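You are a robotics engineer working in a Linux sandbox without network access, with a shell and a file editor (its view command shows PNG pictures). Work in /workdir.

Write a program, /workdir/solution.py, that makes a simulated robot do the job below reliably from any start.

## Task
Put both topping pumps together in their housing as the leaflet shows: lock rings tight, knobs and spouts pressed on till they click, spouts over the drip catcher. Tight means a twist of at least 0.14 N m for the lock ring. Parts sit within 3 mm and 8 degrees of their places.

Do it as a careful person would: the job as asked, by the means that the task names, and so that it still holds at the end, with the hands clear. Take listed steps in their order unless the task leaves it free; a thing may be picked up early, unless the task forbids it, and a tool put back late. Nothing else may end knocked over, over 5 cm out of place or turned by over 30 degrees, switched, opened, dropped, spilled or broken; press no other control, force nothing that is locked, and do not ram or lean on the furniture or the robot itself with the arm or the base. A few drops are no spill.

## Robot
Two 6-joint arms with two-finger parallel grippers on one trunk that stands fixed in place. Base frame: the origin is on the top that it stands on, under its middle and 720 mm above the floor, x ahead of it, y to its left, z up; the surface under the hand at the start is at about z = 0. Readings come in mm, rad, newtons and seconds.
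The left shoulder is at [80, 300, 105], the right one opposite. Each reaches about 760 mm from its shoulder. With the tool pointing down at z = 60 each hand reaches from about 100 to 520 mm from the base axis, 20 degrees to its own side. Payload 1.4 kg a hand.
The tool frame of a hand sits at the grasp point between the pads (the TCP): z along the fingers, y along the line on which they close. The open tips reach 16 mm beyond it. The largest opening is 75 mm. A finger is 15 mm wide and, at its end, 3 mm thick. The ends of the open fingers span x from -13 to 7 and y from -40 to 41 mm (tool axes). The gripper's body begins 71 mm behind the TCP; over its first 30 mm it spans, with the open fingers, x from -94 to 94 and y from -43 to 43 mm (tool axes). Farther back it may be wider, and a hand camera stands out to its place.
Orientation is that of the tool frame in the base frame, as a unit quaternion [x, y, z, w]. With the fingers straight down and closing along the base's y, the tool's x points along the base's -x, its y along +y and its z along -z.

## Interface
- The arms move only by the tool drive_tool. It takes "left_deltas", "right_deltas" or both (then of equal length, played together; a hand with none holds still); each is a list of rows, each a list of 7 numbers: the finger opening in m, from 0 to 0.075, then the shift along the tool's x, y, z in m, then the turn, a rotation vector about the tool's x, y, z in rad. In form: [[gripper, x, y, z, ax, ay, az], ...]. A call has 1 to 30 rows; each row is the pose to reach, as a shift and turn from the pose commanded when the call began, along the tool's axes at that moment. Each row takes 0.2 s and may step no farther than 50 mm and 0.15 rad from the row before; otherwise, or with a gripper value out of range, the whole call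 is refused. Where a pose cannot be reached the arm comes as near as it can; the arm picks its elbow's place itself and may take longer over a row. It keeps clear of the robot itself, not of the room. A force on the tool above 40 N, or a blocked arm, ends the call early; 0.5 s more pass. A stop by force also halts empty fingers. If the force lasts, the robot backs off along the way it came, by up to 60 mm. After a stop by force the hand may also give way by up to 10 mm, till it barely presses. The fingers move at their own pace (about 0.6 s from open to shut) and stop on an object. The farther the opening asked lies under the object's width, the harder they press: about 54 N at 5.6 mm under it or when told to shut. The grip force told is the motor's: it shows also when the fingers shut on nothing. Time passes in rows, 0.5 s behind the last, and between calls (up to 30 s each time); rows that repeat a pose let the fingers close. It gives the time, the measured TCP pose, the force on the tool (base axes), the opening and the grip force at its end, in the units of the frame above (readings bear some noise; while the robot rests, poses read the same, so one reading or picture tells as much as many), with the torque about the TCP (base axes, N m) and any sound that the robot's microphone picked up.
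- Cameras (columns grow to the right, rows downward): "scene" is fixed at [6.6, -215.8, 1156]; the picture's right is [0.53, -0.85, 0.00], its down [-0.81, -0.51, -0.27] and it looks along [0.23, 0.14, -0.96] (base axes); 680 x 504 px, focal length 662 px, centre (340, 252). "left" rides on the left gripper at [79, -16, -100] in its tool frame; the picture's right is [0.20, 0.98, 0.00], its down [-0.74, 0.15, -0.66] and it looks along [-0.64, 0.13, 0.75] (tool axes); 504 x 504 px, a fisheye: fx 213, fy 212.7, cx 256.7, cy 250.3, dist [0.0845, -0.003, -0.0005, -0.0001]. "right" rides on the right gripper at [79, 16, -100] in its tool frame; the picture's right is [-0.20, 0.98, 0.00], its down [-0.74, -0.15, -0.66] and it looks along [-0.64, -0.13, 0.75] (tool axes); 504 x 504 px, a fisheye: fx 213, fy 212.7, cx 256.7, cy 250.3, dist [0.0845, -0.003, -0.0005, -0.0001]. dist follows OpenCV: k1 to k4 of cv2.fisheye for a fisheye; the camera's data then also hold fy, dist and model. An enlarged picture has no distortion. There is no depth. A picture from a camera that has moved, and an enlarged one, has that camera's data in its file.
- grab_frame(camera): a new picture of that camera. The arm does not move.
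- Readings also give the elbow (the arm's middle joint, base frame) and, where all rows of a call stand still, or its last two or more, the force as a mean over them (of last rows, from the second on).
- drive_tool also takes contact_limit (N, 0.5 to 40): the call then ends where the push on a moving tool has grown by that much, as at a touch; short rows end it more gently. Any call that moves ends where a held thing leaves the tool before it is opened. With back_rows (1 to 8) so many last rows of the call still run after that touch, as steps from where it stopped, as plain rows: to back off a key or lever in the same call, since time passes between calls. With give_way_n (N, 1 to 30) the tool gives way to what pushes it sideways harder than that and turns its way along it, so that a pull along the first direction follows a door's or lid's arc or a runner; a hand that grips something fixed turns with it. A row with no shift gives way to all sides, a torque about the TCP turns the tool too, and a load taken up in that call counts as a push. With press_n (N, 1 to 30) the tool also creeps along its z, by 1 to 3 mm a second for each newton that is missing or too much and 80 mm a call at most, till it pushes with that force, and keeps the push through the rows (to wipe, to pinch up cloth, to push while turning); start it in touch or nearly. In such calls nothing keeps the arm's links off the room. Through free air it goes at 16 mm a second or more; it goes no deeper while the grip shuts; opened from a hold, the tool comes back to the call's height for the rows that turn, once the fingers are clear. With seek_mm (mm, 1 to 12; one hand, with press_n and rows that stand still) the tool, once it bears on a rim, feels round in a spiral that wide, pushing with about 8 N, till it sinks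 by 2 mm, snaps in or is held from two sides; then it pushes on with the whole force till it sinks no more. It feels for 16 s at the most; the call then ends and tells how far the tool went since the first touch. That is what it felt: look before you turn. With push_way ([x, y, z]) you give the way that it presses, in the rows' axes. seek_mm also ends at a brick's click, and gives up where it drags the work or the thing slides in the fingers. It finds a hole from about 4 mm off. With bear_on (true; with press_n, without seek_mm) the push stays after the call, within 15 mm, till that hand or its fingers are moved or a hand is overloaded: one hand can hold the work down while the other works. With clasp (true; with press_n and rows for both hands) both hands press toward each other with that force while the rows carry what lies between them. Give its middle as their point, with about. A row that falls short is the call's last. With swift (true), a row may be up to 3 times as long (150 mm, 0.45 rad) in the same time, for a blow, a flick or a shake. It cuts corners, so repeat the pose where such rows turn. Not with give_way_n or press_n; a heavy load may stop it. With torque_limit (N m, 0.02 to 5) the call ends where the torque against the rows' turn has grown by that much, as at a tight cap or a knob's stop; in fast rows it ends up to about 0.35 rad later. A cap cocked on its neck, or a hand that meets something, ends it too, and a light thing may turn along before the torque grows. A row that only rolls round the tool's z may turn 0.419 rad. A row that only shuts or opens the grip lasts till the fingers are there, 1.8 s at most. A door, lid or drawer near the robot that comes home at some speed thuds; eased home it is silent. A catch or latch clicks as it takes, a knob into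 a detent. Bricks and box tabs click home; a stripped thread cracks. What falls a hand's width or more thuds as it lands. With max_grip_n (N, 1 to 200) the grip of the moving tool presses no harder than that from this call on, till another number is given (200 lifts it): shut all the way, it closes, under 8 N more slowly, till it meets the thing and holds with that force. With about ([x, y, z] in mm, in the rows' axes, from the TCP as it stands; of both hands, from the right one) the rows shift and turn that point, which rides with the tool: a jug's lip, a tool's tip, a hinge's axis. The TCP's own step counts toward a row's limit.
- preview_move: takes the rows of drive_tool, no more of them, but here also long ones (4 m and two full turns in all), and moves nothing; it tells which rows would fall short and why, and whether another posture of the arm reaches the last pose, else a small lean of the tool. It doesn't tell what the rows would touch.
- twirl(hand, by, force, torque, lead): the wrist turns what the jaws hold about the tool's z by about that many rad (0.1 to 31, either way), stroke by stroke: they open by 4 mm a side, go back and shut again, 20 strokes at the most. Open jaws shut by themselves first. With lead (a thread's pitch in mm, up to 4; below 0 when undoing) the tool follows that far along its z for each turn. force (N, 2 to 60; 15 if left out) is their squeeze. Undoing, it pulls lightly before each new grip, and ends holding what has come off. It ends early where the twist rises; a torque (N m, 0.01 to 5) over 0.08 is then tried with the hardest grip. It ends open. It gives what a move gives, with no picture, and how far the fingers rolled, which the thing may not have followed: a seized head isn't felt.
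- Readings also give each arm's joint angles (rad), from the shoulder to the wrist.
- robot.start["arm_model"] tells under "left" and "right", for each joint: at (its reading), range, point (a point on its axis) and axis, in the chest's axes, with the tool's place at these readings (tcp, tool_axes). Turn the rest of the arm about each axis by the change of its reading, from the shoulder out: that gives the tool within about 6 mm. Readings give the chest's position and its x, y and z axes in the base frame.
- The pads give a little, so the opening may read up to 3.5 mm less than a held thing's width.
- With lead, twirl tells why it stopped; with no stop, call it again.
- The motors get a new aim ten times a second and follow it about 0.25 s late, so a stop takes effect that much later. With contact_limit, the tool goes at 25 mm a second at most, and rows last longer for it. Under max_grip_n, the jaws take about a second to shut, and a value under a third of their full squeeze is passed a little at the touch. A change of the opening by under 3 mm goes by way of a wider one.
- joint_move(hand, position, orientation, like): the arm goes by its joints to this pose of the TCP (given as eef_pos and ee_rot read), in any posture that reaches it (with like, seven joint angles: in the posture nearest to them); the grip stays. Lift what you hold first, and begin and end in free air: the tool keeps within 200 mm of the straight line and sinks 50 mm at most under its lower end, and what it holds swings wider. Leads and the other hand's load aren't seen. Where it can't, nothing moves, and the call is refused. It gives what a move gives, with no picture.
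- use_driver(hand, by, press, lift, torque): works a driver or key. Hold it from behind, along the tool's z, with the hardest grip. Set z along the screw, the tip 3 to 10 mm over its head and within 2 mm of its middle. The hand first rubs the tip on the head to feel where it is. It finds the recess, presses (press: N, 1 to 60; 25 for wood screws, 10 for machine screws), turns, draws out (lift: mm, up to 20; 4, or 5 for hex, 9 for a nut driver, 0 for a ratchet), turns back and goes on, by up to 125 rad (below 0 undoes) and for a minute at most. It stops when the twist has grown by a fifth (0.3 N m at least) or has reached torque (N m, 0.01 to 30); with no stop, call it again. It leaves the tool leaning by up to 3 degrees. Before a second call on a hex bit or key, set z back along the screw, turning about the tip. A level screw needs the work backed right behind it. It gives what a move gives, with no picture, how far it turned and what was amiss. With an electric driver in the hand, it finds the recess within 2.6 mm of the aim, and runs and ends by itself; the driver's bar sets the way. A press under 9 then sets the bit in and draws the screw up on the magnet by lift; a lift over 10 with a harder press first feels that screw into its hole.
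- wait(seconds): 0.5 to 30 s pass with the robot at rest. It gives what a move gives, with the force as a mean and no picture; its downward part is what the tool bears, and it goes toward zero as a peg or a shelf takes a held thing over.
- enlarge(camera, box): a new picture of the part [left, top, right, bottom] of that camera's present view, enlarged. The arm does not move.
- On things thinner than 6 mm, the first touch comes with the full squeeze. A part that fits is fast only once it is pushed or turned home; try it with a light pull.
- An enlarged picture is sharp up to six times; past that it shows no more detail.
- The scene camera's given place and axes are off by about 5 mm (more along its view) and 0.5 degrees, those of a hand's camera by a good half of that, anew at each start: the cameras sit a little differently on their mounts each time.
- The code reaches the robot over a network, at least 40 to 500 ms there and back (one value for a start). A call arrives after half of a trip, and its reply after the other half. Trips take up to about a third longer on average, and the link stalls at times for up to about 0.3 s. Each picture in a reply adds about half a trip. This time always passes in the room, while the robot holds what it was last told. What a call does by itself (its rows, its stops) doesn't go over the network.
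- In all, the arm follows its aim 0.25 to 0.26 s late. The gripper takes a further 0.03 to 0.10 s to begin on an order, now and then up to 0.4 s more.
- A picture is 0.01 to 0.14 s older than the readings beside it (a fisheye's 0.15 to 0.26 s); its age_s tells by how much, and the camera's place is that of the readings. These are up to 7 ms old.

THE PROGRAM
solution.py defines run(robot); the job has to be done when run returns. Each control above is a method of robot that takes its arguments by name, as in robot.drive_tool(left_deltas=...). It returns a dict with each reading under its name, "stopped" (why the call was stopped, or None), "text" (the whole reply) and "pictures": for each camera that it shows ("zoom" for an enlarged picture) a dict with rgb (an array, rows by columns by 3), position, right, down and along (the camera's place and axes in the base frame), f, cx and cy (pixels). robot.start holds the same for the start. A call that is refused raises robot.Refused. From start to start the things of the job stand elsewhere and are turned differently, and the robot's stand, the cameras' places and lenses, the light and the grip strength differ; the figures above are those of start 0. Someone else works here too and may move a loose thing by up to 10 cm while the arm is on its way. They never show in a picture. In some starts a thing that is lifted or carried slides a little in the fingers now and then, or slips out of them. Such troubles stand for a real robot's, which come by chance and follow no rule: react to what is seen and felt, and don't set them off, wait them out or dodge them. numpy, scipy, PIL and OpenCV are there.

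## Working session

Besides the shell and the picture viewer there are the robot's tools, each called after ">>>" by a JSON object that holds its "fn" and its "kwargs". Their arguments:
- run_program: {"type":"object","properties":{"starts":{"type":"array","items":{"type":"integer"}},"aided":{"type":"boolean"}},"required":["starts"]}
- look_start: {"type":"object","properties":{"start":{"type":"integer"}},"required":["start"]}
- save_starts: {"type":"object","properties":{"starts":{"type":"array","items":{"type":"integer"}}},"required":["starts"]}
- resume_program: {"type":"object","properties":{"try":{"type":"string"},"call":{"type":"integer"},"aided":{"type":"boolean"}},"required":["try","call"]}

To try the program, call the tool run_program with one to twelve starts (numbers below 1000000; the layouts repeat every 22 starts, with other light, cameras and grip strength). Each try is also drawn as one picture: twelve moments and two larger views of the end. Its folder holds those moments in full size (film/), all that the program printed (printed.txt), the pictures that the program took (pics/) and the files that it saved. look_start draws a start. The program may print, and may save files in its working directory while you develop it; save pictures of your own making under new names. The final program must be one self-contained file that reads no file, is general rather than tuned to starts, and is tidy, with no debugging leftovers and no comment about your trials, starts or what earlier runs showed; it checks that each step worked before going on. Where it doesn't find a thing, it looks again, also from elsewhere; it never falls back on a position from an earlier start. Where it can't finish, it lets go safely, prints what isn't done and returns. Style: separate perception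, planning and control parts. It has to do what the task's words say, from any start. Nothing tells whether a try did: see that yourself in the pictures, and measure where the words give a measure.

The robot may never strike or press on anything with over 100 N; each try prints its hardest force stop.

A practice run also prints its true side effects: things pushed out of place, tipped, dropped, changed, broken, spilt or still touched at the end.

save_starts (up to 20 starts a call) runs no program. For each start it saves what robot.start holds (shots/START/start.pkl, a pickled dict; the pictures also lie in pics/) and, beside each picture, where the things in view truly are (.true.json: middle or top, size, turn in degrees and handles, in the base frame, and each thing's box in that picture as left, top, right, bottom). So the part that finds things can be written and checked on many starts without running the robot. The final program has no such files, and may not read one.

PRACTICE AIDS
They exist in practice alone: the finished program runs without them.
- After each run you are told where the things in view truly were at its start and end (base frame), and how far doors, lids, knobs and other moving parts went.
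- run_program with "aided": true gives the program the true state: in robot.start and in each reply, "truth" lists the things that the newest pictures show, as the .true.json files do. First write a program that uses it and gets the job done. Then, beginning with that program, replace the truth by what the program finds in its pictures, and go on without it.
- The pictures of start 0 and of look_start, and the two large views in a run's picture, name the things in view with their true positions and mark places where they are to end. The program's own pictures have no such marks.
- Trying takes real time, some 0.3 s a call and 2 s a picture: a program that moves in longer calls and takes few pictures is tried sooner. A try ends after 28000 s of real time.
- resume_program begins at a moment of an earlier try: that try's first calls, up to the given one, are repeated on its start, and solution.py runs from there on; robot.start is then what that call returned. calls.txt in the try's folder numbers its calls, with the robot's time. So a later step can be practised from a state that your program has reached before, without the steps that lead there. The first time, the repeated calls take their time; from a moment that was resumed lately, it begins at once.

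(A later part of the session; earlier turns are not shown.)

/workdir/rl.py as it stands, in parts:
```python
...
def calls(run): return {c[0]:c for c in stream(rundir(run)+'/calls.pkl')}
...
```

```bash
cd /workdir && cat synth.py; ls -la data | head -30; du -sh data; free -m
```

```text
import sys,time,pickle,cv2,numpy as np,glr,models,kin
from OpenGL.GL import *
from PIL import Image
from kin import rot,pose,inv,Rot
from models import box,rev,loft,rr,xf,tube
from kps import KP,CLS
cv2.setNumThreads(0)
rng=np.random.default_rng(int(sys.argv[1]) if __name__=='__main__' else 0);U=rng.uniform;Nn=rng.normal;ch=lambda p:rng.random()<p
LU=lambda a,b:np.exp(U(np.log(a),np.log(b)))
MATS='steel wire chrome white black ringblack red brown blue teal leaflet robot redlabel brownlabel seam table armwhite plate mast junk'.split()
VS='''#version 330
layout(location=0) in vec3 p;layout(location=1) in vec3 n;layout(location=2) in float m;
uniform mat4 VP,M;uniform vec4 A[20];uniform vec2 B[20];out vec3 P,N,L;flat out vec4 a;flat out vec3 b;out float d;
void main(){L=p;P=(M*vec4(p,1)).xyz;N=mat3(M)*n;int i=int(m+.5);a=A[i];b=vec3(B[i],m);gl_Position=VP*vec4(P,1);d=gl_Position.w;}'''
FS='''#version 330
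in vec3 P,N,L;flat in vec4 a;flat in vec3 b;in float d;uniform float id;uniform sampler2D leaf,lab,noi;
layout(location=0) out vec4 o;layout(location=1) out vec4 g;layout(location=2) out vec4 h;
void main(){vec3 c=a.rgb;int m=int(b.z+.5);
 if(m==10){if(abs(L.y+96.5-L.z*193./265.)<.5&&abs(L.x)<209.9){vec3 t=texture(leaf,vec2(L.x/420.+.5,1.-L.z/265.)).rgb;c*=t*t*1.9;}}
 else if(m==12||m==13){c=mix(c,vec3(.7),pow(texture(lab,vec2((L.x-sign(L.x)*11.8)/160.4+.5,(71.4-L.z)/28.6)).r,2.));}
 else if(b.y>0.){c*=1.+b.y*(textureLod(noi,m==15?L.xy/400.:vec2((L.x+L.y*.3)/2500.,(L.z+L.y*.7)/150.),0.).r-.5);}
 o=vec4(c,id);g=vec4(normalize(N),d);h=vec4(a.a,b.x,0,0);}'''
QV='#version 330\nout vec2 uv;void main(){uv=vec2(gl_VertexID==1?2:0,gl_VertexID==2?2:0);gl_Position=vec4(uv*2.-1.,0,1);}'
QF='''#version 330
in vec2 uv;uniform sampler2D G0,G1,G2,sky,gnd;uniform mat4 C;uniform vec4 ao,probe;uniform vec3 LD[3],LC[3],amb;uniform vec2 k;out vec4 o;
void main(){vec4 a=texture(G0,uv),g=texture(G1,uv);vec2 h=texture(G2,uv).xy;if(g.w==0.){o=vec4(0);return;}
 vec3 X=vec3((uv-.5)*k.x,1)*g.w,P=(C*vec4(X,1)).xyz,V=normalize(C[3].xyz-P),N=g.xyz;if(dot(N,V)<-.3)N=-N;vec3 n=N*mat3(C);
 float s=0.,ph=fract(52.98*fract(dot(floor(gl_FragCoord.xy/ao.w),vec2(.0671,.00584))))*ao.z;
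 vec2 e=vec2(cos(ph+k.y),sin(ph+k.y));mat2 tw=mat2(-.737,.675,-.675,-.737);
 for(int i=0;i<12;i++){float r=(float(i)+.5+ph*.1)/12.;vec2 q=uv+e*r*r*ao.x/g.w/k.x;e=tw*e;float w=textureLod(G1,q,0.).w;vec3 D=vec3((clamp(q,0.,1.)-.5)*k.x,1)*w-X;float l=length(D);s+=max(0.,dot(D,n)/(l+1.)-.08)*max(0.,1.-l/(2.*ao.x));}
 float O=exp(-s*ao.y);
 vec3 R=reflect(-V,N),Q=mix(probe.xyz,P+vec3(0,0,15),probe.w);float lod=h.y*9.;
 vec3 E=textureLod(sky,.5+.5*R.xy/(1.+abs(R.z)),lod).rgb;vec2 t=Q.xy+R.xy*Q.z/max(-R.z,.25);
 E=mix(E,amb*textureLod(gnd,t/1600.+.5,lod*.7).rgb,smoothstep(-.02-h.y*.8,.02+h.y*.8,-R.z-.12));
 vec3 I=amb*mix(textureLod(gnd,(Q.xy+N.xy*170.)/1600.+.5,4.).rgb*.8,vec3(1),pow(.5+.5*clamp(N.z,-.999,1.),1.6)),S=vec3(0);float al=max(h.y*h.y,.03);al*=al;
 for(int i=0;i<3;i++){float l=max(0.,dot(N,LD[i])),c=dot(N,normalize(LD[i]+V)),dd=c*c*(al-1.)+1.;I+=LC[i]*l;S+=LC[i]*l*min(al/(dd*dd)*.25,12.);}
 vec3 F=mix(vec3(.04),a.rgb,h.x);F+=(1.-F)*pow(1.-clamp(dot(N,V),0.,.999),5.)*(1.-h.y)*.7;
 o=vec4(a.rgb*(1.-h.x)*I+F*(E+S),O);}'''
PG=glr.program(VS,FS);PQ=glr.program(QV,QF);_l={}
def loc(p,n):
    if (p,n) not in _l: _l[p,n]=glGetUniformLocation(p,n)
    return _l[p,n]
TEX={}
def tex(unit,im,wrap=GL_CLAMP_TO_EDGE):
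    glActiveTexture(GL_TEXTURE0+unit)
    if unit not in TEX: TEX[unit]=glGenTextures(1)
    glBindTexture(GL_TEXTURE_2D,TEX[unit]);u=im.dtype=='u1';im=np.ascontiguousarray(np.dstack([im,im[...,0]]))
    glTexImage2D(GL_TEXTURE_2D,0,GL_RGBA8 if u else GL_RGBA32F,im.shape[1],im.shape[0],0,GL_RGBA,GL_UNSIGNED_BYTE if u else GL_FLOAT,im);glGenerateMipmap(GL_TEXTURE_2D)
    for k,v in[(GL_TEXTURE_MIN_FILTER,GL_LINEAR_MIPMAP_NEAREST),(GL_TEXTURE_MAG_FILTER,GL_LINEAR),(GL_TEXTURE_WRAP_S,wrap),(GL_TEXTURE_WRAP_T,wrap)]: glTexParameteri(GL_TEXTURE_2D,k,v)
tex(5,np.array(Image.open('/workdir/assets/leaflet.png')));tex(6,np.array(Image.open('/workdir/assets/labels.png')))
n=cv2.GaussianBlur(Nn(size=(256,256)),(0,0),.6)*40+128
for i in range(50): cv2.ellipse(n,tuple(rng.integers(0,256,2).tolist()),(int(U(0,3)),int(U(0,1.5))),U(0,180),0,360,U(170,255),-1)
tex(7,np.dstack([n.clip(0,255).astype('u1')]*3),GL_REPEAT)
glUseProgram(PG);[glUniform1i(loc(PG,k),i) for k,i in(('leaf',5),('lab',6),('noi',7))]
glUseProgram(PQ);[glUniform1i(loc(PQ,k),i) for i,k in enumerate('G0 G1 G2 sky gnd'.split())]
BG=np.load('/workdir/assets/bg.npy')
MESH={k:[glr.Mesh(models.build(k),MATS)] for k in 'housing jar catcher body spout plunger ring red brown spring ball leaflet finger palm'.split()}
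KPV={}
for k in('blue','teal'):
    MESH[k]=[]
    for i in range(8):
        p=dict(models.PAR['board'])
        for a in 'ch ah bh hh sh'.split(): p[a]=8+(p[a]-8)*U(.8,1.25)
        for a,b in(('cr','ci'),('ar','ai'),('hr','hi'),('sr','si'),('rw','nw'),('rh','nz'),('br','rd')): s=U(.93,1.07);p[a]*=s;p[b]*=s
        m=glr.Mesh(models.build(k,p),MATS);MESH[k].append(m);zs=[7.5]*4+[p[a] for a in 'ch ah bh hh sh'.split()]+[p['rh']-2];KPV[m]=[(n,(q[0],q[1],z),r) for (n,q,r),z in zip(KP[k],zs)]
def mk(parts): return glr.Mesh([(m[0],m[1],mat) for m,mat in parts],MATS)
cylx=lambda r,a,b,c=(0,0,0):xf(rev([(r,a),(r,b)],n=20),pose(rot(1,np.pi/2),c));cyly=lambda r,a,b,c=(0,0,0):xf(rev([(r,a),(r,b)],n=20),pose(rot(0,-np.pi/2),c))
CAM={'left':pose(np.array([[.2,.98,0],[-.74,.15,-.66],[-.64,.13,.75]]).T,(79,-16,-100)),'right':pose(np.array([[-.2,.98,0],[-.74,-.15,-.66],[-.64,-.13,.75]]).T,(79,16,-100))}
for a,C in CAM.items():
    C[:3,:3]=Rot.from_matrix(C[:3,:3]).as_matrix();MESH['cam'+a]=[mk([(xf(box(-11,11,-11,11,-23,-1),C),'robot'),(tube([(-15,0,-120),(C@[0,0,-14,1])[:3]],7,4,(0,1,1)),'robot')])]
MESH['l4']=[mk([(cylx(29,-100,-32,(0,0,74)),'robot'),(box(-70,20,-35,-25,-25,80),'robot'),(cyly(29,-30,30),'robot')])]
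MESH['l3']=[mk([(loft([rr(-60-w,-60+w,-w,w,z,8) for z,w in[(45,32),(90,24),(170,22),(220,30)]],1,1),'armwhite'),(box(-92,0,22,45,-25,50),'robot'),(box(-92,0,-45,-22,-25,50),'robot')])]
MESH['l2']=[mk([(loft([rr(-w,w,-w,w,z,8) for z,w in[(50,32),(90,25),(170,25),(215,32)]],1,1),'armwhite'),(cyly(32,-30,30,(0,0,264)),'robot'),(box(-32,32,-32,32,215,260),'robot'),(box(-32,32,-32,32,0,50),'robot'),(cyly(33,-45,45),'robot')])]
MESH['base']=[mk([(rev([(42,3),(38,12),(36,55),(44,58),(44,75)],n=12),'robot'),(loft([rr(-35,35,-100,100,z,6) for z in(0,2)],1,1),'plate')]+[(rev([(3.3,2),(3.3,2.1)],(x,y,0),12),'table') for x in(-20,20) for y in(-90,-50,50,90)])]
MESH['mast']=[mk([(rev([(52,0),(52,30),(48,32)]),'steel'),(loft([rr(-37,37,-37,37,z,10) for z in(30,50)],1,1),'mast'),(rev([(33,50),(33,70)]),'mast'),(box(-24,24,-24,24,70,100),'robot'),(tube([(0,0,90),(-120,0,700)],19,16,(0,1,0)),'mast')])]
MESH['table']=[mk([(loft([rr(-140,660,-600,600,z,10) for z in(-30,0)],1,1),'table')])]
MESH['junk']=[mk([((box(0,U(5,50),0,U(5,50),0,U(3,40)) if ch(.5) else rev([(r,0),(r*U(.5,1),U(3,50))])),str(rng.choice(['junk','junk','robot','armwhite','mast'])))]) for r in U(3,28,24)]
def rz(a): return pose(rot(2,a))
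def tr(x,y,z): return pose(p=(x,y,z))
def jit(p,a): return pose(Rot.from_rotvec(Nn(0,a,3)).as_matrix(),Nn(0,p,3))
spin=lambda:rz(U(0,7))
RAD=dict(ball=10,spring=16,plunger=16,ring=25,red=19,brown=19,spout=36,body=52,jar=55,catcher=75)
def lying(k):
    if ch(.06): return Rot.random(random_state=rng).as_matrix()
    if k=='spout' and ch(.85): return rot(1,rng.choice([-1,1])*np.radians(92))@jit(0,.05 if ch(.6) else .3)[:3,:3]
    if k in('spring','plunger','body','jar') and ch(.1 if k=='jar' else .3): return rot(0,np.radians(96 if k=='plunger' else 90 if k!='body' else U(55,95)))@rot(2,U(0,7) if k!='jar' else np.pi/2)
    if k in('red','brown','ring') and ch(.25): return rot(0,np.pi if ch(.7) else 1.05)
    return rot(0,U(.05,.3))@rot(2,U(0,7)) if ch(.2) else np.eye(3)
DOWN=pose(np.diag([-1.,1,-1]))
def grasp(k):
    "tool in the part's frame, and the opening"
    t=pose(rot(1,Nn(0,.25) if ch(.35) else U(-1.6,1.6) if ch(.5) else U(-1,1)));fl=rz(np.pi*rng.integers(2))
    if k=='spout':
        if ch(.5): return tr(0,-U(0,45),48)@fl@DOWN@t,11
        if ch(.5): return tr(0,0,U(15,35))@spin()@DOWN@pose(rot(1,rng.choice([-1,1])*U(.5,1.7))),13
        return tr(0,-U(12,45),48)@pose(rot(1,U(-1.7,1.7)))@fl@DOWN@pose(rot(1,Nn(0,.4))),11
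    if k=='jar' and ch(.3): return fl@tr(28,U(-30,30),U(88,100))@rz(np.pi*rng.integers(2))@DOWN@t,2
    p,w,s=dict(ball=((0,0,U(8,17)),15,1),spring=((0,0,U(35,68)),23,1),plunger=((0,0,U(45,82)),9,1),ring=((0,0,U(9,20)),45,1),red=((0,0,U(17,28)),35,1),brown=((0,0,U(17,28)),35,1),
      body=((0,0,U(104,116)),33,1) if ch(.6) else((0,U(-40,10),U(88,97)),61,0),jar=((0,U(-30,30),U(85,102)),57,0),catcher=((U(-30,30),0,U(14,24)),51,0))[k]
    return tr(*p)@(spin() if s else fl@rz(np.pi/2*(k=='catcher')))@DOWN@t@tr(Nn(0,1.5),0,-U(0,8)),w
def scene():
    O=[];hands=[]
    def add(k,T): O.append((k,MESH[k][rng.integers(len(MESH[k]))],T));return len(O)-1
    hy=U(-230,190);H=tr(U(180,390),hy,0)@(rz(-np.pi/2+Nn(0,.1)) if ch(.6) else spin());add('table',tr(0,hy,0));add('housing',H);add('leaflet',tr(U(540,600),hy,0)@rz(-np.pi/2+Nn(0,.06)));add('mast',tr(0,0,0))
    boards=[]
    for k,s in(('blue',1),('teal',-1)): T=tr(U(290,340),hy+s*U(235,260),0)@rz(-np.pi/2+Nn(0,.06));add(k,T);boards.append(T)
    used=[(H@[x,y,0,1])[:2].tolist()+[58] for x in(-55,0,55) for y in(-55,0,55)]+[[0,0,55],[60,300,55],[60,-300,55]]+[[570,hy+y,90] for y in(-130,0,130)];todo=[]
    st=rng.integers(0,10)
    for s,kn in((-1,'brown'),(1,'red')):
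        n=max(0,st-rng.integers(2));J=H@tr(s*52,32.4,10.6)@jit(.3,.004);B=J@tr(0,16,12)@jit(.3,.004);pz=U(76,100);rn=U(99,112) if ch(.5) else 100.5
        seq=[('jar',J),('body',B),('ball',B@tr(0,0,6)),('spring',B@tr(0,0,pz-70)@spin()),('plunger',B@tr(0,0,pz)@jit(0,.02*(n==5))),('ring',B@tr(0,0,rn)@spin()),(kn,B@tr(0,0,pz+U(70,78))),('spout',B@tr(0,-54.3,91.4+U(0,5)*ch(.3))@rz(Nn(0,.1)))]
        for k,T in seq[:n]: add(k,T)
        if n<8: todo.append(seq[n])
    T=H@tr(0,-67.5,6.2)
    if st>=8 and ch(.5): add('catcher',T)
    elif st>=7: todo.append(('catcher',T))
    loose=[]
    for k in rng.permutation(['catcher']*2+['jar']*2+['body']*3+['spout']*5+['ball','spring','plunger']*4+['ring']*3+['red','brown']*2):
        k=str(k);m=MESH[k][0];R=rot(2,U(0,7))@lying(k);r=RAD[k] if R[2,2]>.9 or k not in('spring','plunger') else 34
        for t in range(12):
            p=np.array([U(-40,620),hy+U(-560,560)]);u=np.array(used)
            if (np.linalg.norm(u[:,:2]-p,axis=1)>u[:,2]+r-3).all():
                used.append([*p,r]);z=8*any((abs((inv(b)@[*p,0,1])[:2])<(110+r*.3,140+r*.3)).all() for b in boards)-(m.tri.reshape(-1,3)@R[2]).min();loose.append(add(k,pose(R,[*(p-(R@m.c)[:2]),z])));break
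    for i in range(rng.integers(5)): add('junk',tr(U(-100,620),hy+U(-560,560),0)@spin())
    for j,a in enumerate(rng.permutation(['left','right'])):
        a=str(a);add('base',tr(60,kin.BASE[a][1],0));held=None
        for t in range(30):
            mode=rng.random()
            if j==0 and todo and mode<.8:
                k,T=todo[rng.integers(len(todo))];up=U(0,1)*dict(jar=130,body=140,ball=60,spring=100,plunger=70).get(k,50);T=T@tr(0,0,up+dict(ball=100,spring=45).get(k,0))@jit(.3+up*.06,.03);G,w=grasp(k);G=T@G;held=(k,T)
            elif mode<.4:
                k=str(rng.choice(list(RAD)));T=tr(U(100,450),hy+rng.choice([-1,1])*U(200,500),U(20,180))@spin()@pose(lying(k))@jit(0,.2);G,w=grasp(k);G=T@G;held=(k,T)
            else:
                k,m,T=O[rng.choice(loose)];held=None;w=U(min(RAD[k]*2+8,70),75);G=pose(p=(T@[*m.c,1])[:3])@spin()@DOWN@jit(0,.35)@tr(Nn(0,6),Nn(0,4),-LU(8,200)-m.rad*.6)
            if (G@CAM[a])[2,3]>30 and G[2,2]<.15 and all(np.linalg.norm(G[:3,3]-h[1][:3,3])>170 for h in hands): break
        hi=add(*held) if held else None;w+=U(-1,1);add('palm',G);ci=add('cam'+a,G);add('finger',G@tr(0,w/2,0));add('finger',G@np.diag([1.,-1,1,1])@tr(0,w/2,0))
        with np.errstate(all='ignore'): q=kin.ik(a,G)
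        if np.isfinite(q).all() and abs(q[3])<2:
            F=kin.frames(a,q);add('l4',F[3]);add('l3',F[2]);add('l2',F[1])
        else:
            T=G@tr(-44,0,-166)@spin()@pose(rot(0,Nn(0,.4)))@tr(0,0,-74);add('l4',T);add('l3',T@pose(rot(1,-U(0,1.5)))@tr(60,0,-245))
        hands.append((a,G,hi,ci));P=np.array([[0,w/2,5,1],[0,-w/2,5,1],[-40,30,-40,1],[-40,-30,-40,1],[79,0,-100,1],[40,0,-50,1],[-44,0,-90,1]])@G.T
        for i in loose:
            k,m,T=O[i];V=m.tri[:,0]@T[:3,:3].T+T[:3,3]
            if ((P[:,:3]>V.min(0))&(P[:,:3]<V.max(0))).all(1).any(): O[i]=(k,m,tr(0,0,-3000)@T)
    kp=[(i,CLS.index(n),*(T@[*p,1])[:3],r) for i,(k,m,T) in enumerate(O) if T[2,3]>-500 for n,p,r in KPV.get(m,KP.get(k,[]))]
    return O,hands,np.array(kp),boards,H
def look(boards,H):
    col=lambda c,s=.12:np.array(c)*np.exp(Nn(0,s,3))*LU(.8,1.25);g=lambda v:col([v]*3,.015);steel=g(.62);tb=g(LU(.25,.55));blue=col((.02,.11,.62));teal=col((.01,.38,.34),.08);ro=U(.25,.48)
    T=dict(steel=(steel,U(.8,1),ro,U(0,.35)),wire=(g(.7),U(.8,1),U(.2,.4),0),chrome=(g(.65),1,U(.02,.16),0),white=(col((.8,.79,.74),.02),0,U(.3,.6),0),black=(g(LU(.008,.03)),0,U(.35,.6),0),ringblack=(g(LU(.008,.035)),0,U(.3,.55),0),
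      red=(col((.62,.015,.015)),0,U(.2,.4),0),brown=(col((.2,.045,.012),.08),0,U(.2,.4),0),blue=(blue,0,U(.45,.8),0),teal=(teal,0,U(.45,.8),0),leaflet=(col((.66,.65,.6),.03),0,.8,0),robot=(g(LU(.006,.04)),0,U(.35,.7),0),
      redlabel=(col((.5,.02,.025)),0,.6,0),brownlabel=(col((.11,.035,.015)),0,.6,0),seam=(steel*LU(.3,2),U(.3,1),ro,0),table=(tb,U(0,.7),U(.4,.7),U(0,.35)),armwhite=(g(.8),0,.4,0),plate=(g(LU(.03,.2)),0,.5,0),mast=(col((.05,.06,.1)),0,.4,0),junk=(col([.25]*3,.8).clip(0,.9),0,.5,0))
    glUseProgram(PG);glUniform4fv(loc(PG,'A'),20,np.float32([[*T[m][0],T[m][1]] for m in MATS]));glUniform2fv(loc(PG,'B'),20,np.float32([T[m][2:] for m in MATS]))
    G=np.empty((128,128,3),'f4');G[:]=tb*U(.5,1.3)
    for b,c in zip(boards,(blue,teal)): cv2.fillConvexPoly(G,np.int32((np.c_[rr(-110,110,-140,140,0),np.ones(4)]@b.T)[:,:2]*.08+64),(c*U(.8,1.5)).tolist())
    for i in range(14): cv2.circle(G,tuple(rng.integers(20,120,2).tolist()),int(U(1,6)),g(LU(.02,.9)).tolist(),-1)
    tex(4,G*np.float32(U(.55,1.3)));amb=col([1,1,1],.04)*LU(.35,1)
    S=cv2.resize(backdrop(192),(128,128)).astype('f4')/255;S=S*S*U(.3,1.6);y,x=np.mgrid[-1:1:128j,-1:1:128j];w=np.clip((U(.45,.8)-np.hypot(x,y))*8,U(0,.6),1)[...,None];S=(S*(1-w)+w*col((1,.93,.85),.05)*LU(.12,.8)).astype('f4')
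    for i in range(rng.integers(3,11)): cv2.ellipse(S,tuple(Nn(64,24,2).astype(int).tolist()),(int(U(2,8)),int(U(1,4))),U(0,180),0,360,(col((1,.95,.88),.06)*LU(2,22)).tolist(),-1)
    tex(3,(S*amb).astype('f4'));glUseProgram(PQ);D=Nn(0,.55,(3,3))+[0,0,1];D/=np.linalg.norm(D,axis=1)[:,None]
    glUniform3fv(loc(PQ,'LD'),3,D.astype('f4'));glUniform3fv(loc(PQ,'LC'),3,np.float32([col((1,.97,.92),.05)*LU(.03,.7) for i in range(3)]));glUniform3f(loc(PQ,'amb'),*amb);glUniform4f(loc(PQ,'probe'),*(H[:2,3]+Nn(0,80,2)),U(100,300),U(.5,1) if ch(.75) else U(0,.5))
def backdrop(n):
    b=[np.rot90(BG[i],rng.integers(4)) for i in rng.integers(len(BG),size=4)]
    return cv2.resize(np.ascontiguousarray(b[0]) if ch(.3) else np.vstack([np.hstack(b[:2]),np.hstack(b[2:])]),(n,n))
SZ=192;TG={n:(glr.Target(n,n,3),glr.Target(n,n)) for n in(192,256)};EV=glGenVertexArrays(1)
def aim(o,p):
    z=(p-o)/np.linalg.norm(p-o);x=np.cross(z,Nn(size=3));x/=np.linalg.norm(x);return pose(np.c_[x,np.cross(z,x),z],o)
WK=dict(ball=2.5,spring=1.2,plunger=1.2,ring=1,red=.8,brown=.8,spout=.6,body=.5,jar=.3,catcher=.4,housing=.6,teal=.12,blue=.12,leaflet=.25,finger=.5)
def view(O,hands,kp,H):
    w=np.array([WK[O[int(i)][0]] for i in kp[:,0]])*np.where((np.linalg.norm(kp[:,2:4]-H[:2,3],axis=1)<130)&(kp[:,4]>100),3,1);skip=-1
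    if ch(.36):
        a,G,hi,skip=hands[rng.integers(2)];C=G@CAM[a]@jit(2,.01);o=C[:3,3];X=(kp[:,2:5]-o)@C[:3,:3];d=np.linalg.norm(X,axis=1);w=w*(X[:,2]>.55*d)*(X[:,1]<.35*d)/d**3*np.where(kp[:,0]==hi,3,1)+1e-15
        p=kp[rng.choice(len(kp),p=w/w.sum()),2:5];d=np.linalg.norm(p-o);f=U(200,270) if ch(.6) else max(210,d/LU(.33,1))
    else:
        p=kp[rng.choice(len(kp),p=w/w.sum()),2:5]
        if ch(.55): d=LU(160,600);el=np.arcsin(U(.15,1));f=U(200,270) if ch(.6) else max(210,d/LU(.4,1.2))
        else: d=U(850,2000);el=np.arcsin(U(.5,1));f=d/LU(.4,2.2)
        az=U(0,7);o=p+d*np.array([np.cos(az)*np.cos(el),np.sin(az)*np.cos(el),np.sin(el)])
    C=aim(o,p);return aim(o,p+C[:3,:2]@U(-60,60,2)*d/f),f,skip
GY,GX=np.mgrid[:SZ,:SZ].astype('f4')-(SZ-1)/2
def render(O,kp,C,f,skip):
    fish=f<400;n=256 if fish or ch(.4) else 192;r=SZ/2/f;k=2*r/(1-r*r/2) if fish else 2*r;fp=n/k;A,B=TG[n];Ci=inv(C)
    A.use();glUseProgram(PG);glUniformMatrix4fv(loc(PG,'VP'),1,True,(glr.proj(fp,n/2,n/2,n,n)@Ci).astype('f4'))
    c=np.array([T[:3,:3]@m.c+T[:3,3] for _,m,T in O])@Ci[:3,:3].T+Ci[:3,3]
    for i in np.argsort(c[:,2]+1e4*(np.arange(len(O))==0)):
        _,m,T=O[i]
        if i==skip or (abs(c[i,:2]).max()-c[i,2]*k/2)/np.hypot(1,k/2)>m.rad: continue
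        glUniformMatrix4fv(loc(PG,'M'),1,True,T.astype('f4'));glUniform1f(loc(PG,'id'),i+1);m.draw()
    B.use();glUseProgram(PQ)
    for i in range(3): glActiveTexture(GL_TEXTURE0+i);glBindTexture(GL_TEXTURE_2D,A.tex[i])
    glUniformMatrix4fv(loc(PQ,'C'),1,True,C.astype('f4'));glUniform2f(loc(PQ,'k'),k,U(0,7));glUniform4f(loc(PQ,'ao'),LU(18,110),U(.25,1.1),6.28,rng.choice([1,1,2]));glBindVertexArray(EV);glDrawArrays(GL_TRIANGLES,0,3)
    im=B.read();ids=A.read(0)[...,3];g=A.read(1);D=np.ascontiguousarray(g[...,3]);L=[]
    X=kp[:,2:5]@Ci[:3,:3].T+Ci[:3,3];d=np.linalg.norm(X,axis=1);up=fp*X[:,:2]/X[:,2:]+(n-1)/2;uo=(2*f*X[:,:2]/(d+X[:,2])[:,None] if fish else f*X[:,:2]/X[:,2:])+(SZ-1)/2
    for j in np.nonzero((X[:,2]>25)&(abs(uo-(SZ-1)/2)<SZ/2+3).all(1))[0]:
        rho=kp[j,5];s=X[j,2]/fp;a,b=np.clip(up[j]-rho/s*1.2,0,n).astype(int),np.clip(up[j]+rho/s*1.2+2,0,n).astype(int);y,x=np.nonzero(ids[a[1]:b[1],a[0]:b[0]]==kp[j,0]+1);y+=a[1];x+=a[0];z=D[y,x]
        v=(((x-(n-1)/2)*z/fp-X[j,0])**2+((y-(n-1)/2)*z/fp-X[j,1])**2+(z-X[j,2])**2<rho*rho).sum()*s*s/(np.pi*rho*rho);sc=(d[j]+X[j,2])/2/f if fish else X[j,2]/f
        if v>.025 and sc<5: L.append((kp[j,1],*uo[j],sc,v>.09 and sc<2.8))
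    if not any(l[4] for l in L) and ch(.9): return
    ao=cv2.bilateralFilter(np.ascontiguousarray(im[...,3]),5,.35,3) if ch(.5) else cv2.GaussianBlur(np.ascontiguousarray(im[...,3]),(0,0),U(.8,2))
    ao=ao*np.exp(cv2.resize(Nn(0,U(0,.22),(rng.integers(2,7),)*2).astype('f4'),(n,n),interpolation=cv2.INTER_CUBIC))
    if ch(.6):
        e=np.zeros((n,n),'f4');N=g[...,:3];e[1:,1:]=(np.einsum('ijk,ijk->ij',N[1:,1:],N[:-1,:-1])<.6)&(ids[1:,1:]==ids[:-1,:-1]);ao*=np.exp(e*(rng.random((n,n),'f4')<U(.2,.8))*np.float32(U(-.7,.7)))
    im=cv2.cvtColor(im,cv2.COLOR_RGBA2RGB)*cv2.merge([ao]*3);fg=ids>0
    if fg.mean()<.05: return
    im*=np.float32(LU(.45,1.7)/(.35**.35*(im[::4,::4][fg[::4,::4]].mean()+.03)**.65)*.42)
    im=cv2.max(im,1e-5);im=im*(2.51*im+.03)/(im*(2.43*im+.59)+.14) if ch(.6) else im*1.25/(1+.3*im)
    im=cv2.convertScaleAbs(cv2.pow(im,1/U(1.25,2.1)),alpha=255)
    if not fg.all(): im=np.where(fg[...,None],im,backdrop(n))
    if fish: s=fp/f/(1-(GX*GX+GY*GY)/(4*f*f));im=cv2.remap(im,(GX*s+(n-1)/2).astype('f4'),(GY*s+(n-1)/2).astype('f4'),cv2.INTER_LINEAR,borderMode=cv2.BORDER_REPLICATE)
    elif n!=SZ: im=cv2.resize(im,(SZ,SZ),interpolation=cv2.INTER_AREA)
    return im,np.float32(L).reshape(-1,5)
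def stream():
    while 1:
        O,hands,kp,boards,H=scene()
        for i in range(12):
            if i%4==0: look(boards,H)
            r=render(O,kp,*view(O,hands,kp,H))
            if r: yield r
def draw(im,L,s=2):
    im=cv2.resize(im,None,fx=s,fy=s,interpolation=cv2.INTER_CUBIC)
    for c,u,v,sc,ok in L: p=(int((u+.5)*s),int((v+.5)*s));cv2.circle(im,p,2,(255,0,255) if ok else(255,255,0),-1);cv2.putText(im,str(int(c)),p,0,.35,(0,255,0))
    return im
if __name__=='__main__':
    n=int(sys.argv[2]);S=stream();t=time.time()
    if n<100:
        from mont import mont
        R=[next(S) for i in range(n*3)];print((time.time()-t)/n/3);mont([draw(*r,1.5) for r in R[::3]],'/tmp/m.png',6)
    else:
        for b in range(n//1000):
            R=[next(S) for i in range(1000)];pickle.dump([(cv2.imencode('.jpg',im[...,::-1],[cv2.IMWRITE_JPEG_QUALITY,95,cv2.IMWRITE_JPEG_SAMPLING_FACTOR,cv2.IMWRITE_JPEG_SAMPLING_FACTOR_444])[1].tobytes(),L) for im,L in R],open(f'/workdir/data/s{sys.argv[1]}_{b}.pkl','wb'));print(b,time.time()-t,flush=True)
total 1076864
drwxr-xr-x  2 agent agent     4096 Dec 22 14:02 .
drwxr-xr-x 12 agent agent     4096 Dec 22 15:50 ..
-rw-r--r--  1 agent agent     1483 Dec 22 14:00 log11
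-rw-r--r--  1 agent agent 15607819 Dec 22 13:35 s11_0.pkl
-rw-r--r--  1 agent agent 15600577 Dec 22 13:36 s11_1.pkl
-rw-r--r--  1 agent agent 15633429 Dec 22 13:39 s11_10.pkl
-rw-r--r--  1 agent agent 15560334 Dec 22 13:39 s11_11.pkl
-rw-r--r--  1 agent agent 15873488 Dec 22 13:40 s11_12.pkl
-rw-r--r--  1 agent agent 15726132 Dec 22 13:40 s11_13.pkl
-rw-r--r--  1 agent agent 15670218 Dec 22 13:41 s11_14.pkl
-rw-r--r--  1 agent agent 15641712 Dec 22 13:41 s11_15.pkl
-rw-r--r--  1 agent agent 15744871 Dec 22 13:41 s11_16.pkl
-rw-r--r--  1 agent agent 15703127 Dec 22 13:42 s11_17.pkl
-rw-r--r--  1 agent agent 15639084 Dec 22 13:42 s11_18.pkl
-rw-r--r--  1 agent agent 15487528 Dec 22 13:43 s11_19.pkl
-rw-r--r--  1 agent agent 15649785 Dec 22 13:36 s11_2.pkl
-rw-r--r--  1 agent agent 15689479 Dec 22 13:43 s11_20.pkl
-rw-r--r--  1 agent agent 15806794 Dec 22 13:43 s11_21.pkl
-rw-r--r--  1 agent agent 16081314 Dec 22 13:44 s11_22.pkl
-rw-r--r--  1 agent agent 15705715 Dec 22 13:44 s11_23.pkl
-rw-r--r--  1 agent agent 15437818 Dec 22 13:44 s11_24.pkl
-rw-r--r--  1 agent agent 15612708 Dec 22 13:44 s11_25.pkl
-rw-r--r--  1 agent agent 15571110 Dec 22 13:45 s11_26.pkl
-rw-r--r--  1 agent agent 15487798 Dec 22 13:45 s11_27.pkl
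-rw-r--r--  1 agent agent 15996213 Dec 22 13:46 s11_28.pkl
-rw-r--r--  1 agent agent 16091188 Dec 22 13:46 s11_29.pkl
-rw-r--r--  1 agent agent 15981518 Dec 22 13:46 s11_30.pkl
-rw-r--r--  1 agent agent 15765467 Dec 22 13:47 s11_31.pkl
-rw-r--r--  1 agent agent 15506162 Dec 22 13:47 s11_32.pkl
1.1G	data
               total        used        free      shared  buff/cache   available
Mem:            3984         733        1895          15        1598        3251
Swap:              0           0           0
```

```bash
cd /workdir && grep -n "def step" -A40 nn.py; python3 -c "
from rl import *
C=calls('013:10')
for n in (100,101,232):
    c=C[n];print(n,c[1],c[2] if c[1]!='drive_tool' else '',len(c[3].get('truth') or []))
for t in C[232][3]['truth']: print(t)
"; cat evalnet.py; cat glr.py | head -50
```

```text
95:def step(net,ims,Ls,masks=None,train=True):
96-    "labels: class,u,v,mm per px,state (1 good, 0 ignore)"
97-    f,h=net.features(prep(ims));z=h.v;n=np.concatenate([np.full(len(L),i) for i,L in enumerate(Ls)]).astype(int);L=np.vstack(Ls);c=L[:,0].astype(int);H=z.shape[1]-1
98-    pw=np.float32([(max(L_[:,4].sum(),12)/12)**-.6 for L_ in Ls]);u=(L[:,1:3]-1.5)/4;cell=np.floor(u).astype(int)[:,None]+np.array([[0,0],[1,0],[0,1],[1,1]]);cell=np.concatenate([cell,np.round(u[:,None]+RNG.normal(size=(len(u),0,2))*np.clip(1.6/L[:,3],.9,2.5)[:,None,None]).astype(int)],1);off=u[:,None]-cell;bil=(1-abs(off)).prod(-1);bil[:,4:]=0;ok=((cell>=0)&(cell<H)).all(-1)
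99-    g=new(*z.shape);np.negative(z,out=g);np.clip(g,-30,25,out=g);np.exp(g,out=g);g+=1;np.divide(pw[:,None,None,None],g,out=g)
100-    for j in np.nonzero(L[:,4]<=0)[0]: x,y=cell[j,0];r=1-int(L[j,4]);g[n[j],max(y-r,0):max(y+2+r,0),max(x-r,0):max(x+2+r,0),c[j]]=0
101-    if masks is not None:
102-        for i,m in enumerate(masks):
103-            if m is not None: g[i,:-1,:-1]*=m
104-    j,k=np.nonzero(ok&(L[:,4:5]>0));x,y=cell[j,k].T;ix=(n[j],y,x,c[j]);t=bil[j,k];w=pw[n[j]];p=1/(1+np.exp(-z[ix].clip(-30,30)));g[tuple(a[k<4] for a in ix)]=(p*w)[k<4];border(g);lh=(F(g).T@ONES[:len(F(g))]).sum()-(w*t*np.log(p/(t+1e-9))).sum()-(w*t).sum();np.subtract.at(g,ix,w*t)
105-    W,b=net.P[-1];ft=f.v[n[j],y,x];r=np.arange(len(j));o=(ft@W+b).reshape(-1,K,4)[r,c[j]];e=(o[:,:2]-off[j,k])*4;d=np.sqrt((e*e).sum(1)+.003);ex=np.exp(o[:,2].clip(-6,3));sg=.05+ex;es=o[:,3]-np.log(L[j,3]);w2=w*np.where(k<4,(.7*t+.075)*(.35+np.minimum(p/(t+.02),1)),WX)
106-    go=np.zeros((len(j),K,4),'f4');go[r,c[j]]=np.c_[WO*1.2*4*e/(d*np.sqrt(sg+.1))[:,None]*.5,WS*.4*(2/sg-d/sg**2).clip(-6/sg)*ex,WS*3*np.clip(es/.03,-1,1)]*w2[:,None];go=go.reshape(len(j),4*K)
107-    za=net.aux.v;ua=(L[:,1:3]-7.5)/16;ca=np.floor(ua).astype(int)[:,None]+np.array([[0,0],[1,0],[0,1],[1,1]]);ba=(1-abs(ua[:,None]-ca)).prod(-1);ja,ka=np.nonzero(((ca>=0)&(ca<za.shape[1]-1)).all(-1));ia=(n[ja],ca[ja,ka,1],ca[ja,ka,0],c[ja]);good=L[ja,4]>0
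108-    ta=np.zeros(za.shape,'f4');np.add.at(ta,ia,ba[ja,ka]*good);ga=new(*za.shape);pa=1/(1+np.exp(-za.clip(-25,25)));ga[:]=(pa-ta.clip(0,1))*pw[:,None,None,None]*AUX;ib=tuple(a[~good] for a in ia);ga[ib]=np.minimum(ga[ib],0)
109-    if masks is not None:
110-        for i,m in enumerate(masks):
111-            if m is not None: ga[i]=0
112-    net.aux.g=border(ga);la=(border(pa-ta-ta*np.log(pa/(ta+1e-9))).sum((1,2,3))*pw).sum()
113-    if train:
114-        net.G[-1][0][:]+=ft.T@go;net.G[-1][1][:]+=go.sum(0);h.g=g;net.tape.pop()();np.add.at(f.g,(n[j],y,x),go@W.T)
115-        while net.tape: net.tape.pop()()
116-    return np.array([(w*t).sum(),lh,(w*t*np.log(d)).sum(),(w*t*abs(es)).sum(),la])
117-def detect(net,im,thr=.15):
118-    import cv2
119-    H,W=im.shape[:2];f,h=net.features(prep([cv2.copyMakeBorder(im,0,-H%32,0,-W%32,cv2.BORDER_REPLICATE)]));net.tape=[];p=1/(1+np.exp(-h.v[0,:-1,:-1].clip(-30,30)));s=p[1:,1:]+p[1:,:-1]+p[:-1,1:]+p[:-1,:-1]
120-    y,x,c=np.nonzero((s>thr)&(s==cv2.dilate(s,np.ones((3,3)))));Y=y[:,None]+[0,0,1,1];X=x[:,None]+[0,1,0,1];w=p[Y,X,c[:,None]];w/=w.sum(1)[:,None];Wt,b=net.P[-1]
121-    o=(f.v[0,Y,X]@Wt+b).reshape(-1,4,K,4)[np.arange(len(c)),:,c];o[...,0]+=X;o[...,1]+=Y;o=(o*w[...,None]).sum(1)
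122-    return np.c_[c,o[:,:2]*4+1.5,np.exp(o[:,3]),s[y,x,c],.05+np.exp(o[:,2])]
100 enlarge {'camera': 'scene', 'box': [314, 154, 444, 284]} 16
101 enlarge {'camera': 'right', 'box': [268, 34, 451, 217]} 16
232 drive_tool  16
{'name': 'pump housing', 'centre': [322.0, 75.0, 41.0], 'size': [200.0, 198.0, 82.0], 'yaw': -90.0, 'tilt': 0, 'foot_top_z': [0.0, 82.0]}
{'name': 'drip catcher', 'centre': [324.0, -409.0, 10.0], 'size': [180.0, 52.0, 19.0], 'yaw': -29.0, 'tilt': 0, 'foot_top_z': [0.0, 19.0]}
{'name': 'pump jar', 'centre': [355.0, 127.0, 62.0], 'size': [58.0, 110.0, 100.0], 'yaw': -89.0, 'tilt': 0, 'foot_top_z': [12.0, 112.0]}
{'name': 'pump body', 'centre': [355.0, 128.0, 83.0], 'size': [62.0, 114.0, 114.0], 'yaw': -89.0, 'tilt': 0, 'foot_top_z': [26.0, 140.0]}
{'name': 'valve ball', 'centre': [371.0, 127.0, 147.0], 'size': [16.0, 16.0, 16.0], 'yaw': -40.0, 'tilt': 26, 'foot_top_z': [136.0, 159.0]}
{'name': 'return spring', 'centre': [305.0, 267.0, 43.0], 'size': [24.0, 23.0, 70.0], 'yaw': -110.0, 'tilt': 0, 'foot_top_z': [8.0, 78.0]}
{'name': 'plunger', 'centre': [224.0, 466.0, 42.0], 'size': [25.0, 25.0, 84.0], 'yaw': -30.0, 'tilt': 0, 'foot_top_z': [0.0, 84.0]}
{'name': 'pump jar', 'centre': [355.0, 24.0, 62.0], 'size': [58.0, 110.0, 100.0], 'yaw': -90.0, 'tilt': 0, 'foot_top_z': [12.0, 112.0]}
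{'name': 'pump body', 'centre': [355.0, 24.0, 83.0], 'size': [62.0, 114.0, 114.0], 'yaw': -90.0, 'tilt': 0, 'foot_top_z': [26.0, 140.0]}
{'name': 'valve ball', 'centre': [189.0, -80.0, 8.0], 'size': [16.0, 16.0, 16.0], 'yaw': 101.0, 'tilt': 0, 'foot_top_z': [0.0, 16.0]}
{'name': 'return spring', 'centre': [87.0, -55.0, 35.0], 'size': [24.0, 23.0, 70.0], 'yaw': -27.0, 'tilt': 0, 'foot_top_z': [0.0, 70.0]}
{'name': 'plunger', 'centre': [479.0, -59.0, 42.0], 'size': [25.0, 25.0, 84.0], 'yaw': -4.0, 'tilt': 0, 'foot_top_z': [0.0, 84.0]}
{'name': 'lock ring', 'centre': [152.0, 426.0, 9.0], 'size': [47.0, 47.0, 18.0], 'yaw': 153.0, 'tilt': 0, 'foot_top_z': [0.0, 18.0]}
{'name': 'pump knob', 'centre': [158.0, 284.0, 13.0], 'size': [36.0, 36.0, 26.0], 'yaw': -153.0, 'tilt': 0, 'foot_top_z': [0.0, 26.0]}
{'name': 'spout', 'centre': [280.0, 379.0, 16.0], 'size': [17.0, 79.0, 55.0], 'yaw': -33.0, 'tilt': 96, 'foot_top_z': [5.0, 27.0]}
{'name': 'lock ring', 'centre': [145.0, 98.0, 9.0], 'size': [47.0, 47.0, 18.0], 'yaw': 60.0, 'tilt': 0, 'foot_top_z': [0.0, 18.0]}
import sys,nn,numpy as np,pickle,cv2
from kps import CLS
net=nn.Net(np.load(sys.argv[1]));d=pickle.load(open('data/val.pkl','rb'))[::2];R=[];fp=0
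for j,L in d:
    D=nn.detect(net,cv2.imdecode(np.frombuffer(j,'u1'),1)[...,::-1].copy(),.3)
    for l in L[(L[:,4]>0)&(L[:,3]<1.6)&(abs(L[:,1:3]-96)<88).all(1)]:
        m=D[D[:,0]==l[0]];e=np.linalg.norm(m[:,1:3]-l[1:3],axis=1);R.append((l[0],e.min() if len(e) else 99))
    for m in D: l=L[L[:,0]==m[0]];fp+=not(np.linalg.norm(l[:,1:3]-m[1:3],axis=1)<6).any()
a=sum(nn.step(net,[cv2.imdecode(np.frombuffer(j,'u1'),1)[...,::-1].copy()],[L],train=False) for j,L in d);print((a[1]/a[0]).round(3),np.exp(a[2]/a[0]).round(3),(a[3]/a[0]).round(3),end=' ')
R=np.array(R);ok=R[:,1]<5;print('recall',ok.mean().round(3),'median',np.median(R[ok,1]).round(3),'fp/pic',fp/len(d))
if len(sys.argv)>2: print('; '.join(f"{c} {ok[R[:,0]==i].mean():.2f} {np.median(R[ok&(R[:,0]==i),1]):.2f}" for i,c in enumerate(CLS)))
import os,ctypes,numpy as np,mujoco,atexit
ctx=mujoco.GLContext(64,64);ctx.make_current();type(ctx).__del__=lambda s:None
import OpenGL
from OpenGL.GL import *
from OpenGL.GL import shaders
def program(vs,fs): return shaders.compileProgram(shaders.compileShader(vs,GL_VERTEX_SHADER),shaders.compileShader(fs,GL_FRAGMENT_SHADER),validate=False)
def smooth(V,F,ang=35):
    n=np.cross(V[F[:,1]]-V[F[:,0]],V[F[:,2]]-V[F[:,0]]);n/=np.linalg.norm(n,axis=1)[:,None]+1e-12
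    N=np.zeros((len(F),3,3));adj=[[] for _ in V]
    for i,f in enumerate(F):
        for k in range(3): adj[f[k]].append((i,k))
    E=V[np.roll(F,-1,1)]-V[F];E/=np.linalg.norm(E,axis=2,keepdims=True)+1e-12;W=np.arccos(np.clip(-(E*np.roll(E,1,1)).sum(2),-1,1))
    for a in adj:
        if not a: continue
        i,k=np.array(a).T;m=n[i];N[i,k]=((m@m.T>np.cos(np.radians(ang)))*W[i,k])@m
    return N/(np.linalg.norm(N,axis=2,keepdims=True)+1e-12)
class Mesh:
    def __init__(s,model,mats=None):
        A=[np.c_[V[F].reshape(-1,3),smooth(V,F,65 if m=='wire' else 35).reshape(-1,3) if mats else np.zeros((F.size,3)),np.full(F.size,mats.index(m) if mats else 0)] for V,F,m in model]
        A=np.vstack(A).astype('f4');s.n=len(A);s.tri=A[:,:3].reshape(-1,3,3);s.c=(A[:,:3].min(0)+A[:,:3].max(0))/2;s.rad=np.linalg.norm(A[:,:3]-s.c,axis=1).max()
        s.vao=glGenVertexArrays(1);glBindVertexArray(s.vao);s.b=glGenBuffers(1);glBindBuffer(GL_ARRAY_BUFFER,s.b);glBufferData(GL_ARRAY_BUFFER,A.nbytes,A,GL_STATIC_DRAW)
        for i,(k,o) in enumerate([(3,0),(3,12),(1,24)]): glEnableVertexAttribArray(i);glVertexAttribPointer(i,k,GL_FLOAT,False,28,ctypes.c_void_p(o))
    def draw(s): glBindVertexArray(s.vao);glDrawArrays(GL_TRIANGLES,0,s.n)
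class Target:
    def __init__(s,w,h,n=1):
        s.w,s.h=w,h;s.f=glGenFramebuffers(1);glBindFramebuffer(GL_FRAMEBUFFER,s.f);s.tex=[];glActiveTexture(GL_TEXTURE15)
        for i in range(n):
            t=glGenTextures(1);glBindTexture(GL_TEXTURE_2D,t);glTexImage2D(GL_TEXTURE_2D,0,GL_RGBA32F,w,h,0,GL_RGBA,GL_FLOAT,None)
            for k,v in[(GL_TEXTURE_MIN_FILTER,GL_NEAREST),(GL_TEXTURE_MAG_FILTER,GL_NEAREST),(GL_TEXTURE_WRAP_S,GL_CLAMP_TO_EDGE),(GL_TEXTURE_WRAP_T,GL_CLAMP_TO_EDGE)]: glTexParameteri(GL_TEXTURE_2D,k,v)
            glFramebufferTexture2D(GL_FRAMEBUFFER,GL_COLOR_ATTACHMENT0+i,GL_TEXTURE_2D,t,0);s.tex.append(t)
        r=glGenRenderbuffers(1);glBindRenderbuffer(GL_RENDERBUFFER,r);glRenderbufferStorage(GL_RENDERBUFFER,GL_DEPTH_COMPONENT32F,w,h);glFramebufferRenderbuffer(GL_FRAMEBUFFER,GL_DEPTH_ATTACHMENT,GL_RENDERBUFFER,r)
        glDrawBuffers(n,[GL_COLOR_ATTACHMENT0+i for i in range(n)])
    def use(s): glBindFramebuffer(GL_FRAMEBUFFER,s.f);glViewport(0,0,s.w,s.h);glEnable(GL_DEPTH_TEST);glClearColor(0,0,0,0);glClear(GL_COLOR_BUFFER_BIT|GL_DEPTH_BUFFER_BIT)
    def read(s,i=0):
        glBindFramebuffer(GL_FRAMEBUFFER,s.f);glReadBuffer(GL_COLOR_ATTACHMENT0+i);a=np.empty((s.h,s.w,4),'f4');glReadPixels(0,0,s.w,s.h,GL_RGBA,GL_FLOAT,a);return a
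def proj(f,cx,cy,w,h,n=20,far=4000):   # cx,cy with pixel centres at +0.5
    return np.array([[2*f/w,0,2*cx/w-1,0],[0,2*f/h,2*cy/h-1,0],[0,0,(far+n)/(far-n),-2*far*n/(far-n)],[0,0,1,0]])
_p=program('#version 330\nlayout(location=0) in vec3 p;uniform mat4 M;out float d;void main(){gl_Position=M*vec4(p,1);d=gl_Position.w;}','#version 330\nin float d;out vec4 o;void main(){o=vec4(d);}');_t={}
def depth(mesh,T,f,cx,cy,w,h):
    if (w,h) not in _t: _t[w,h]=Target(w,h)
    t=_t[w,h];t.use();glUseProgram(_p);glUniformMatrix4fv(glGetUniformLocation(_p,'M'),1,True,(proj(f,cx,cy,w,h)@T).astype('f4'));mesh.draw();d=t.read()[...,0];d[d==0]=1e5;return d
```

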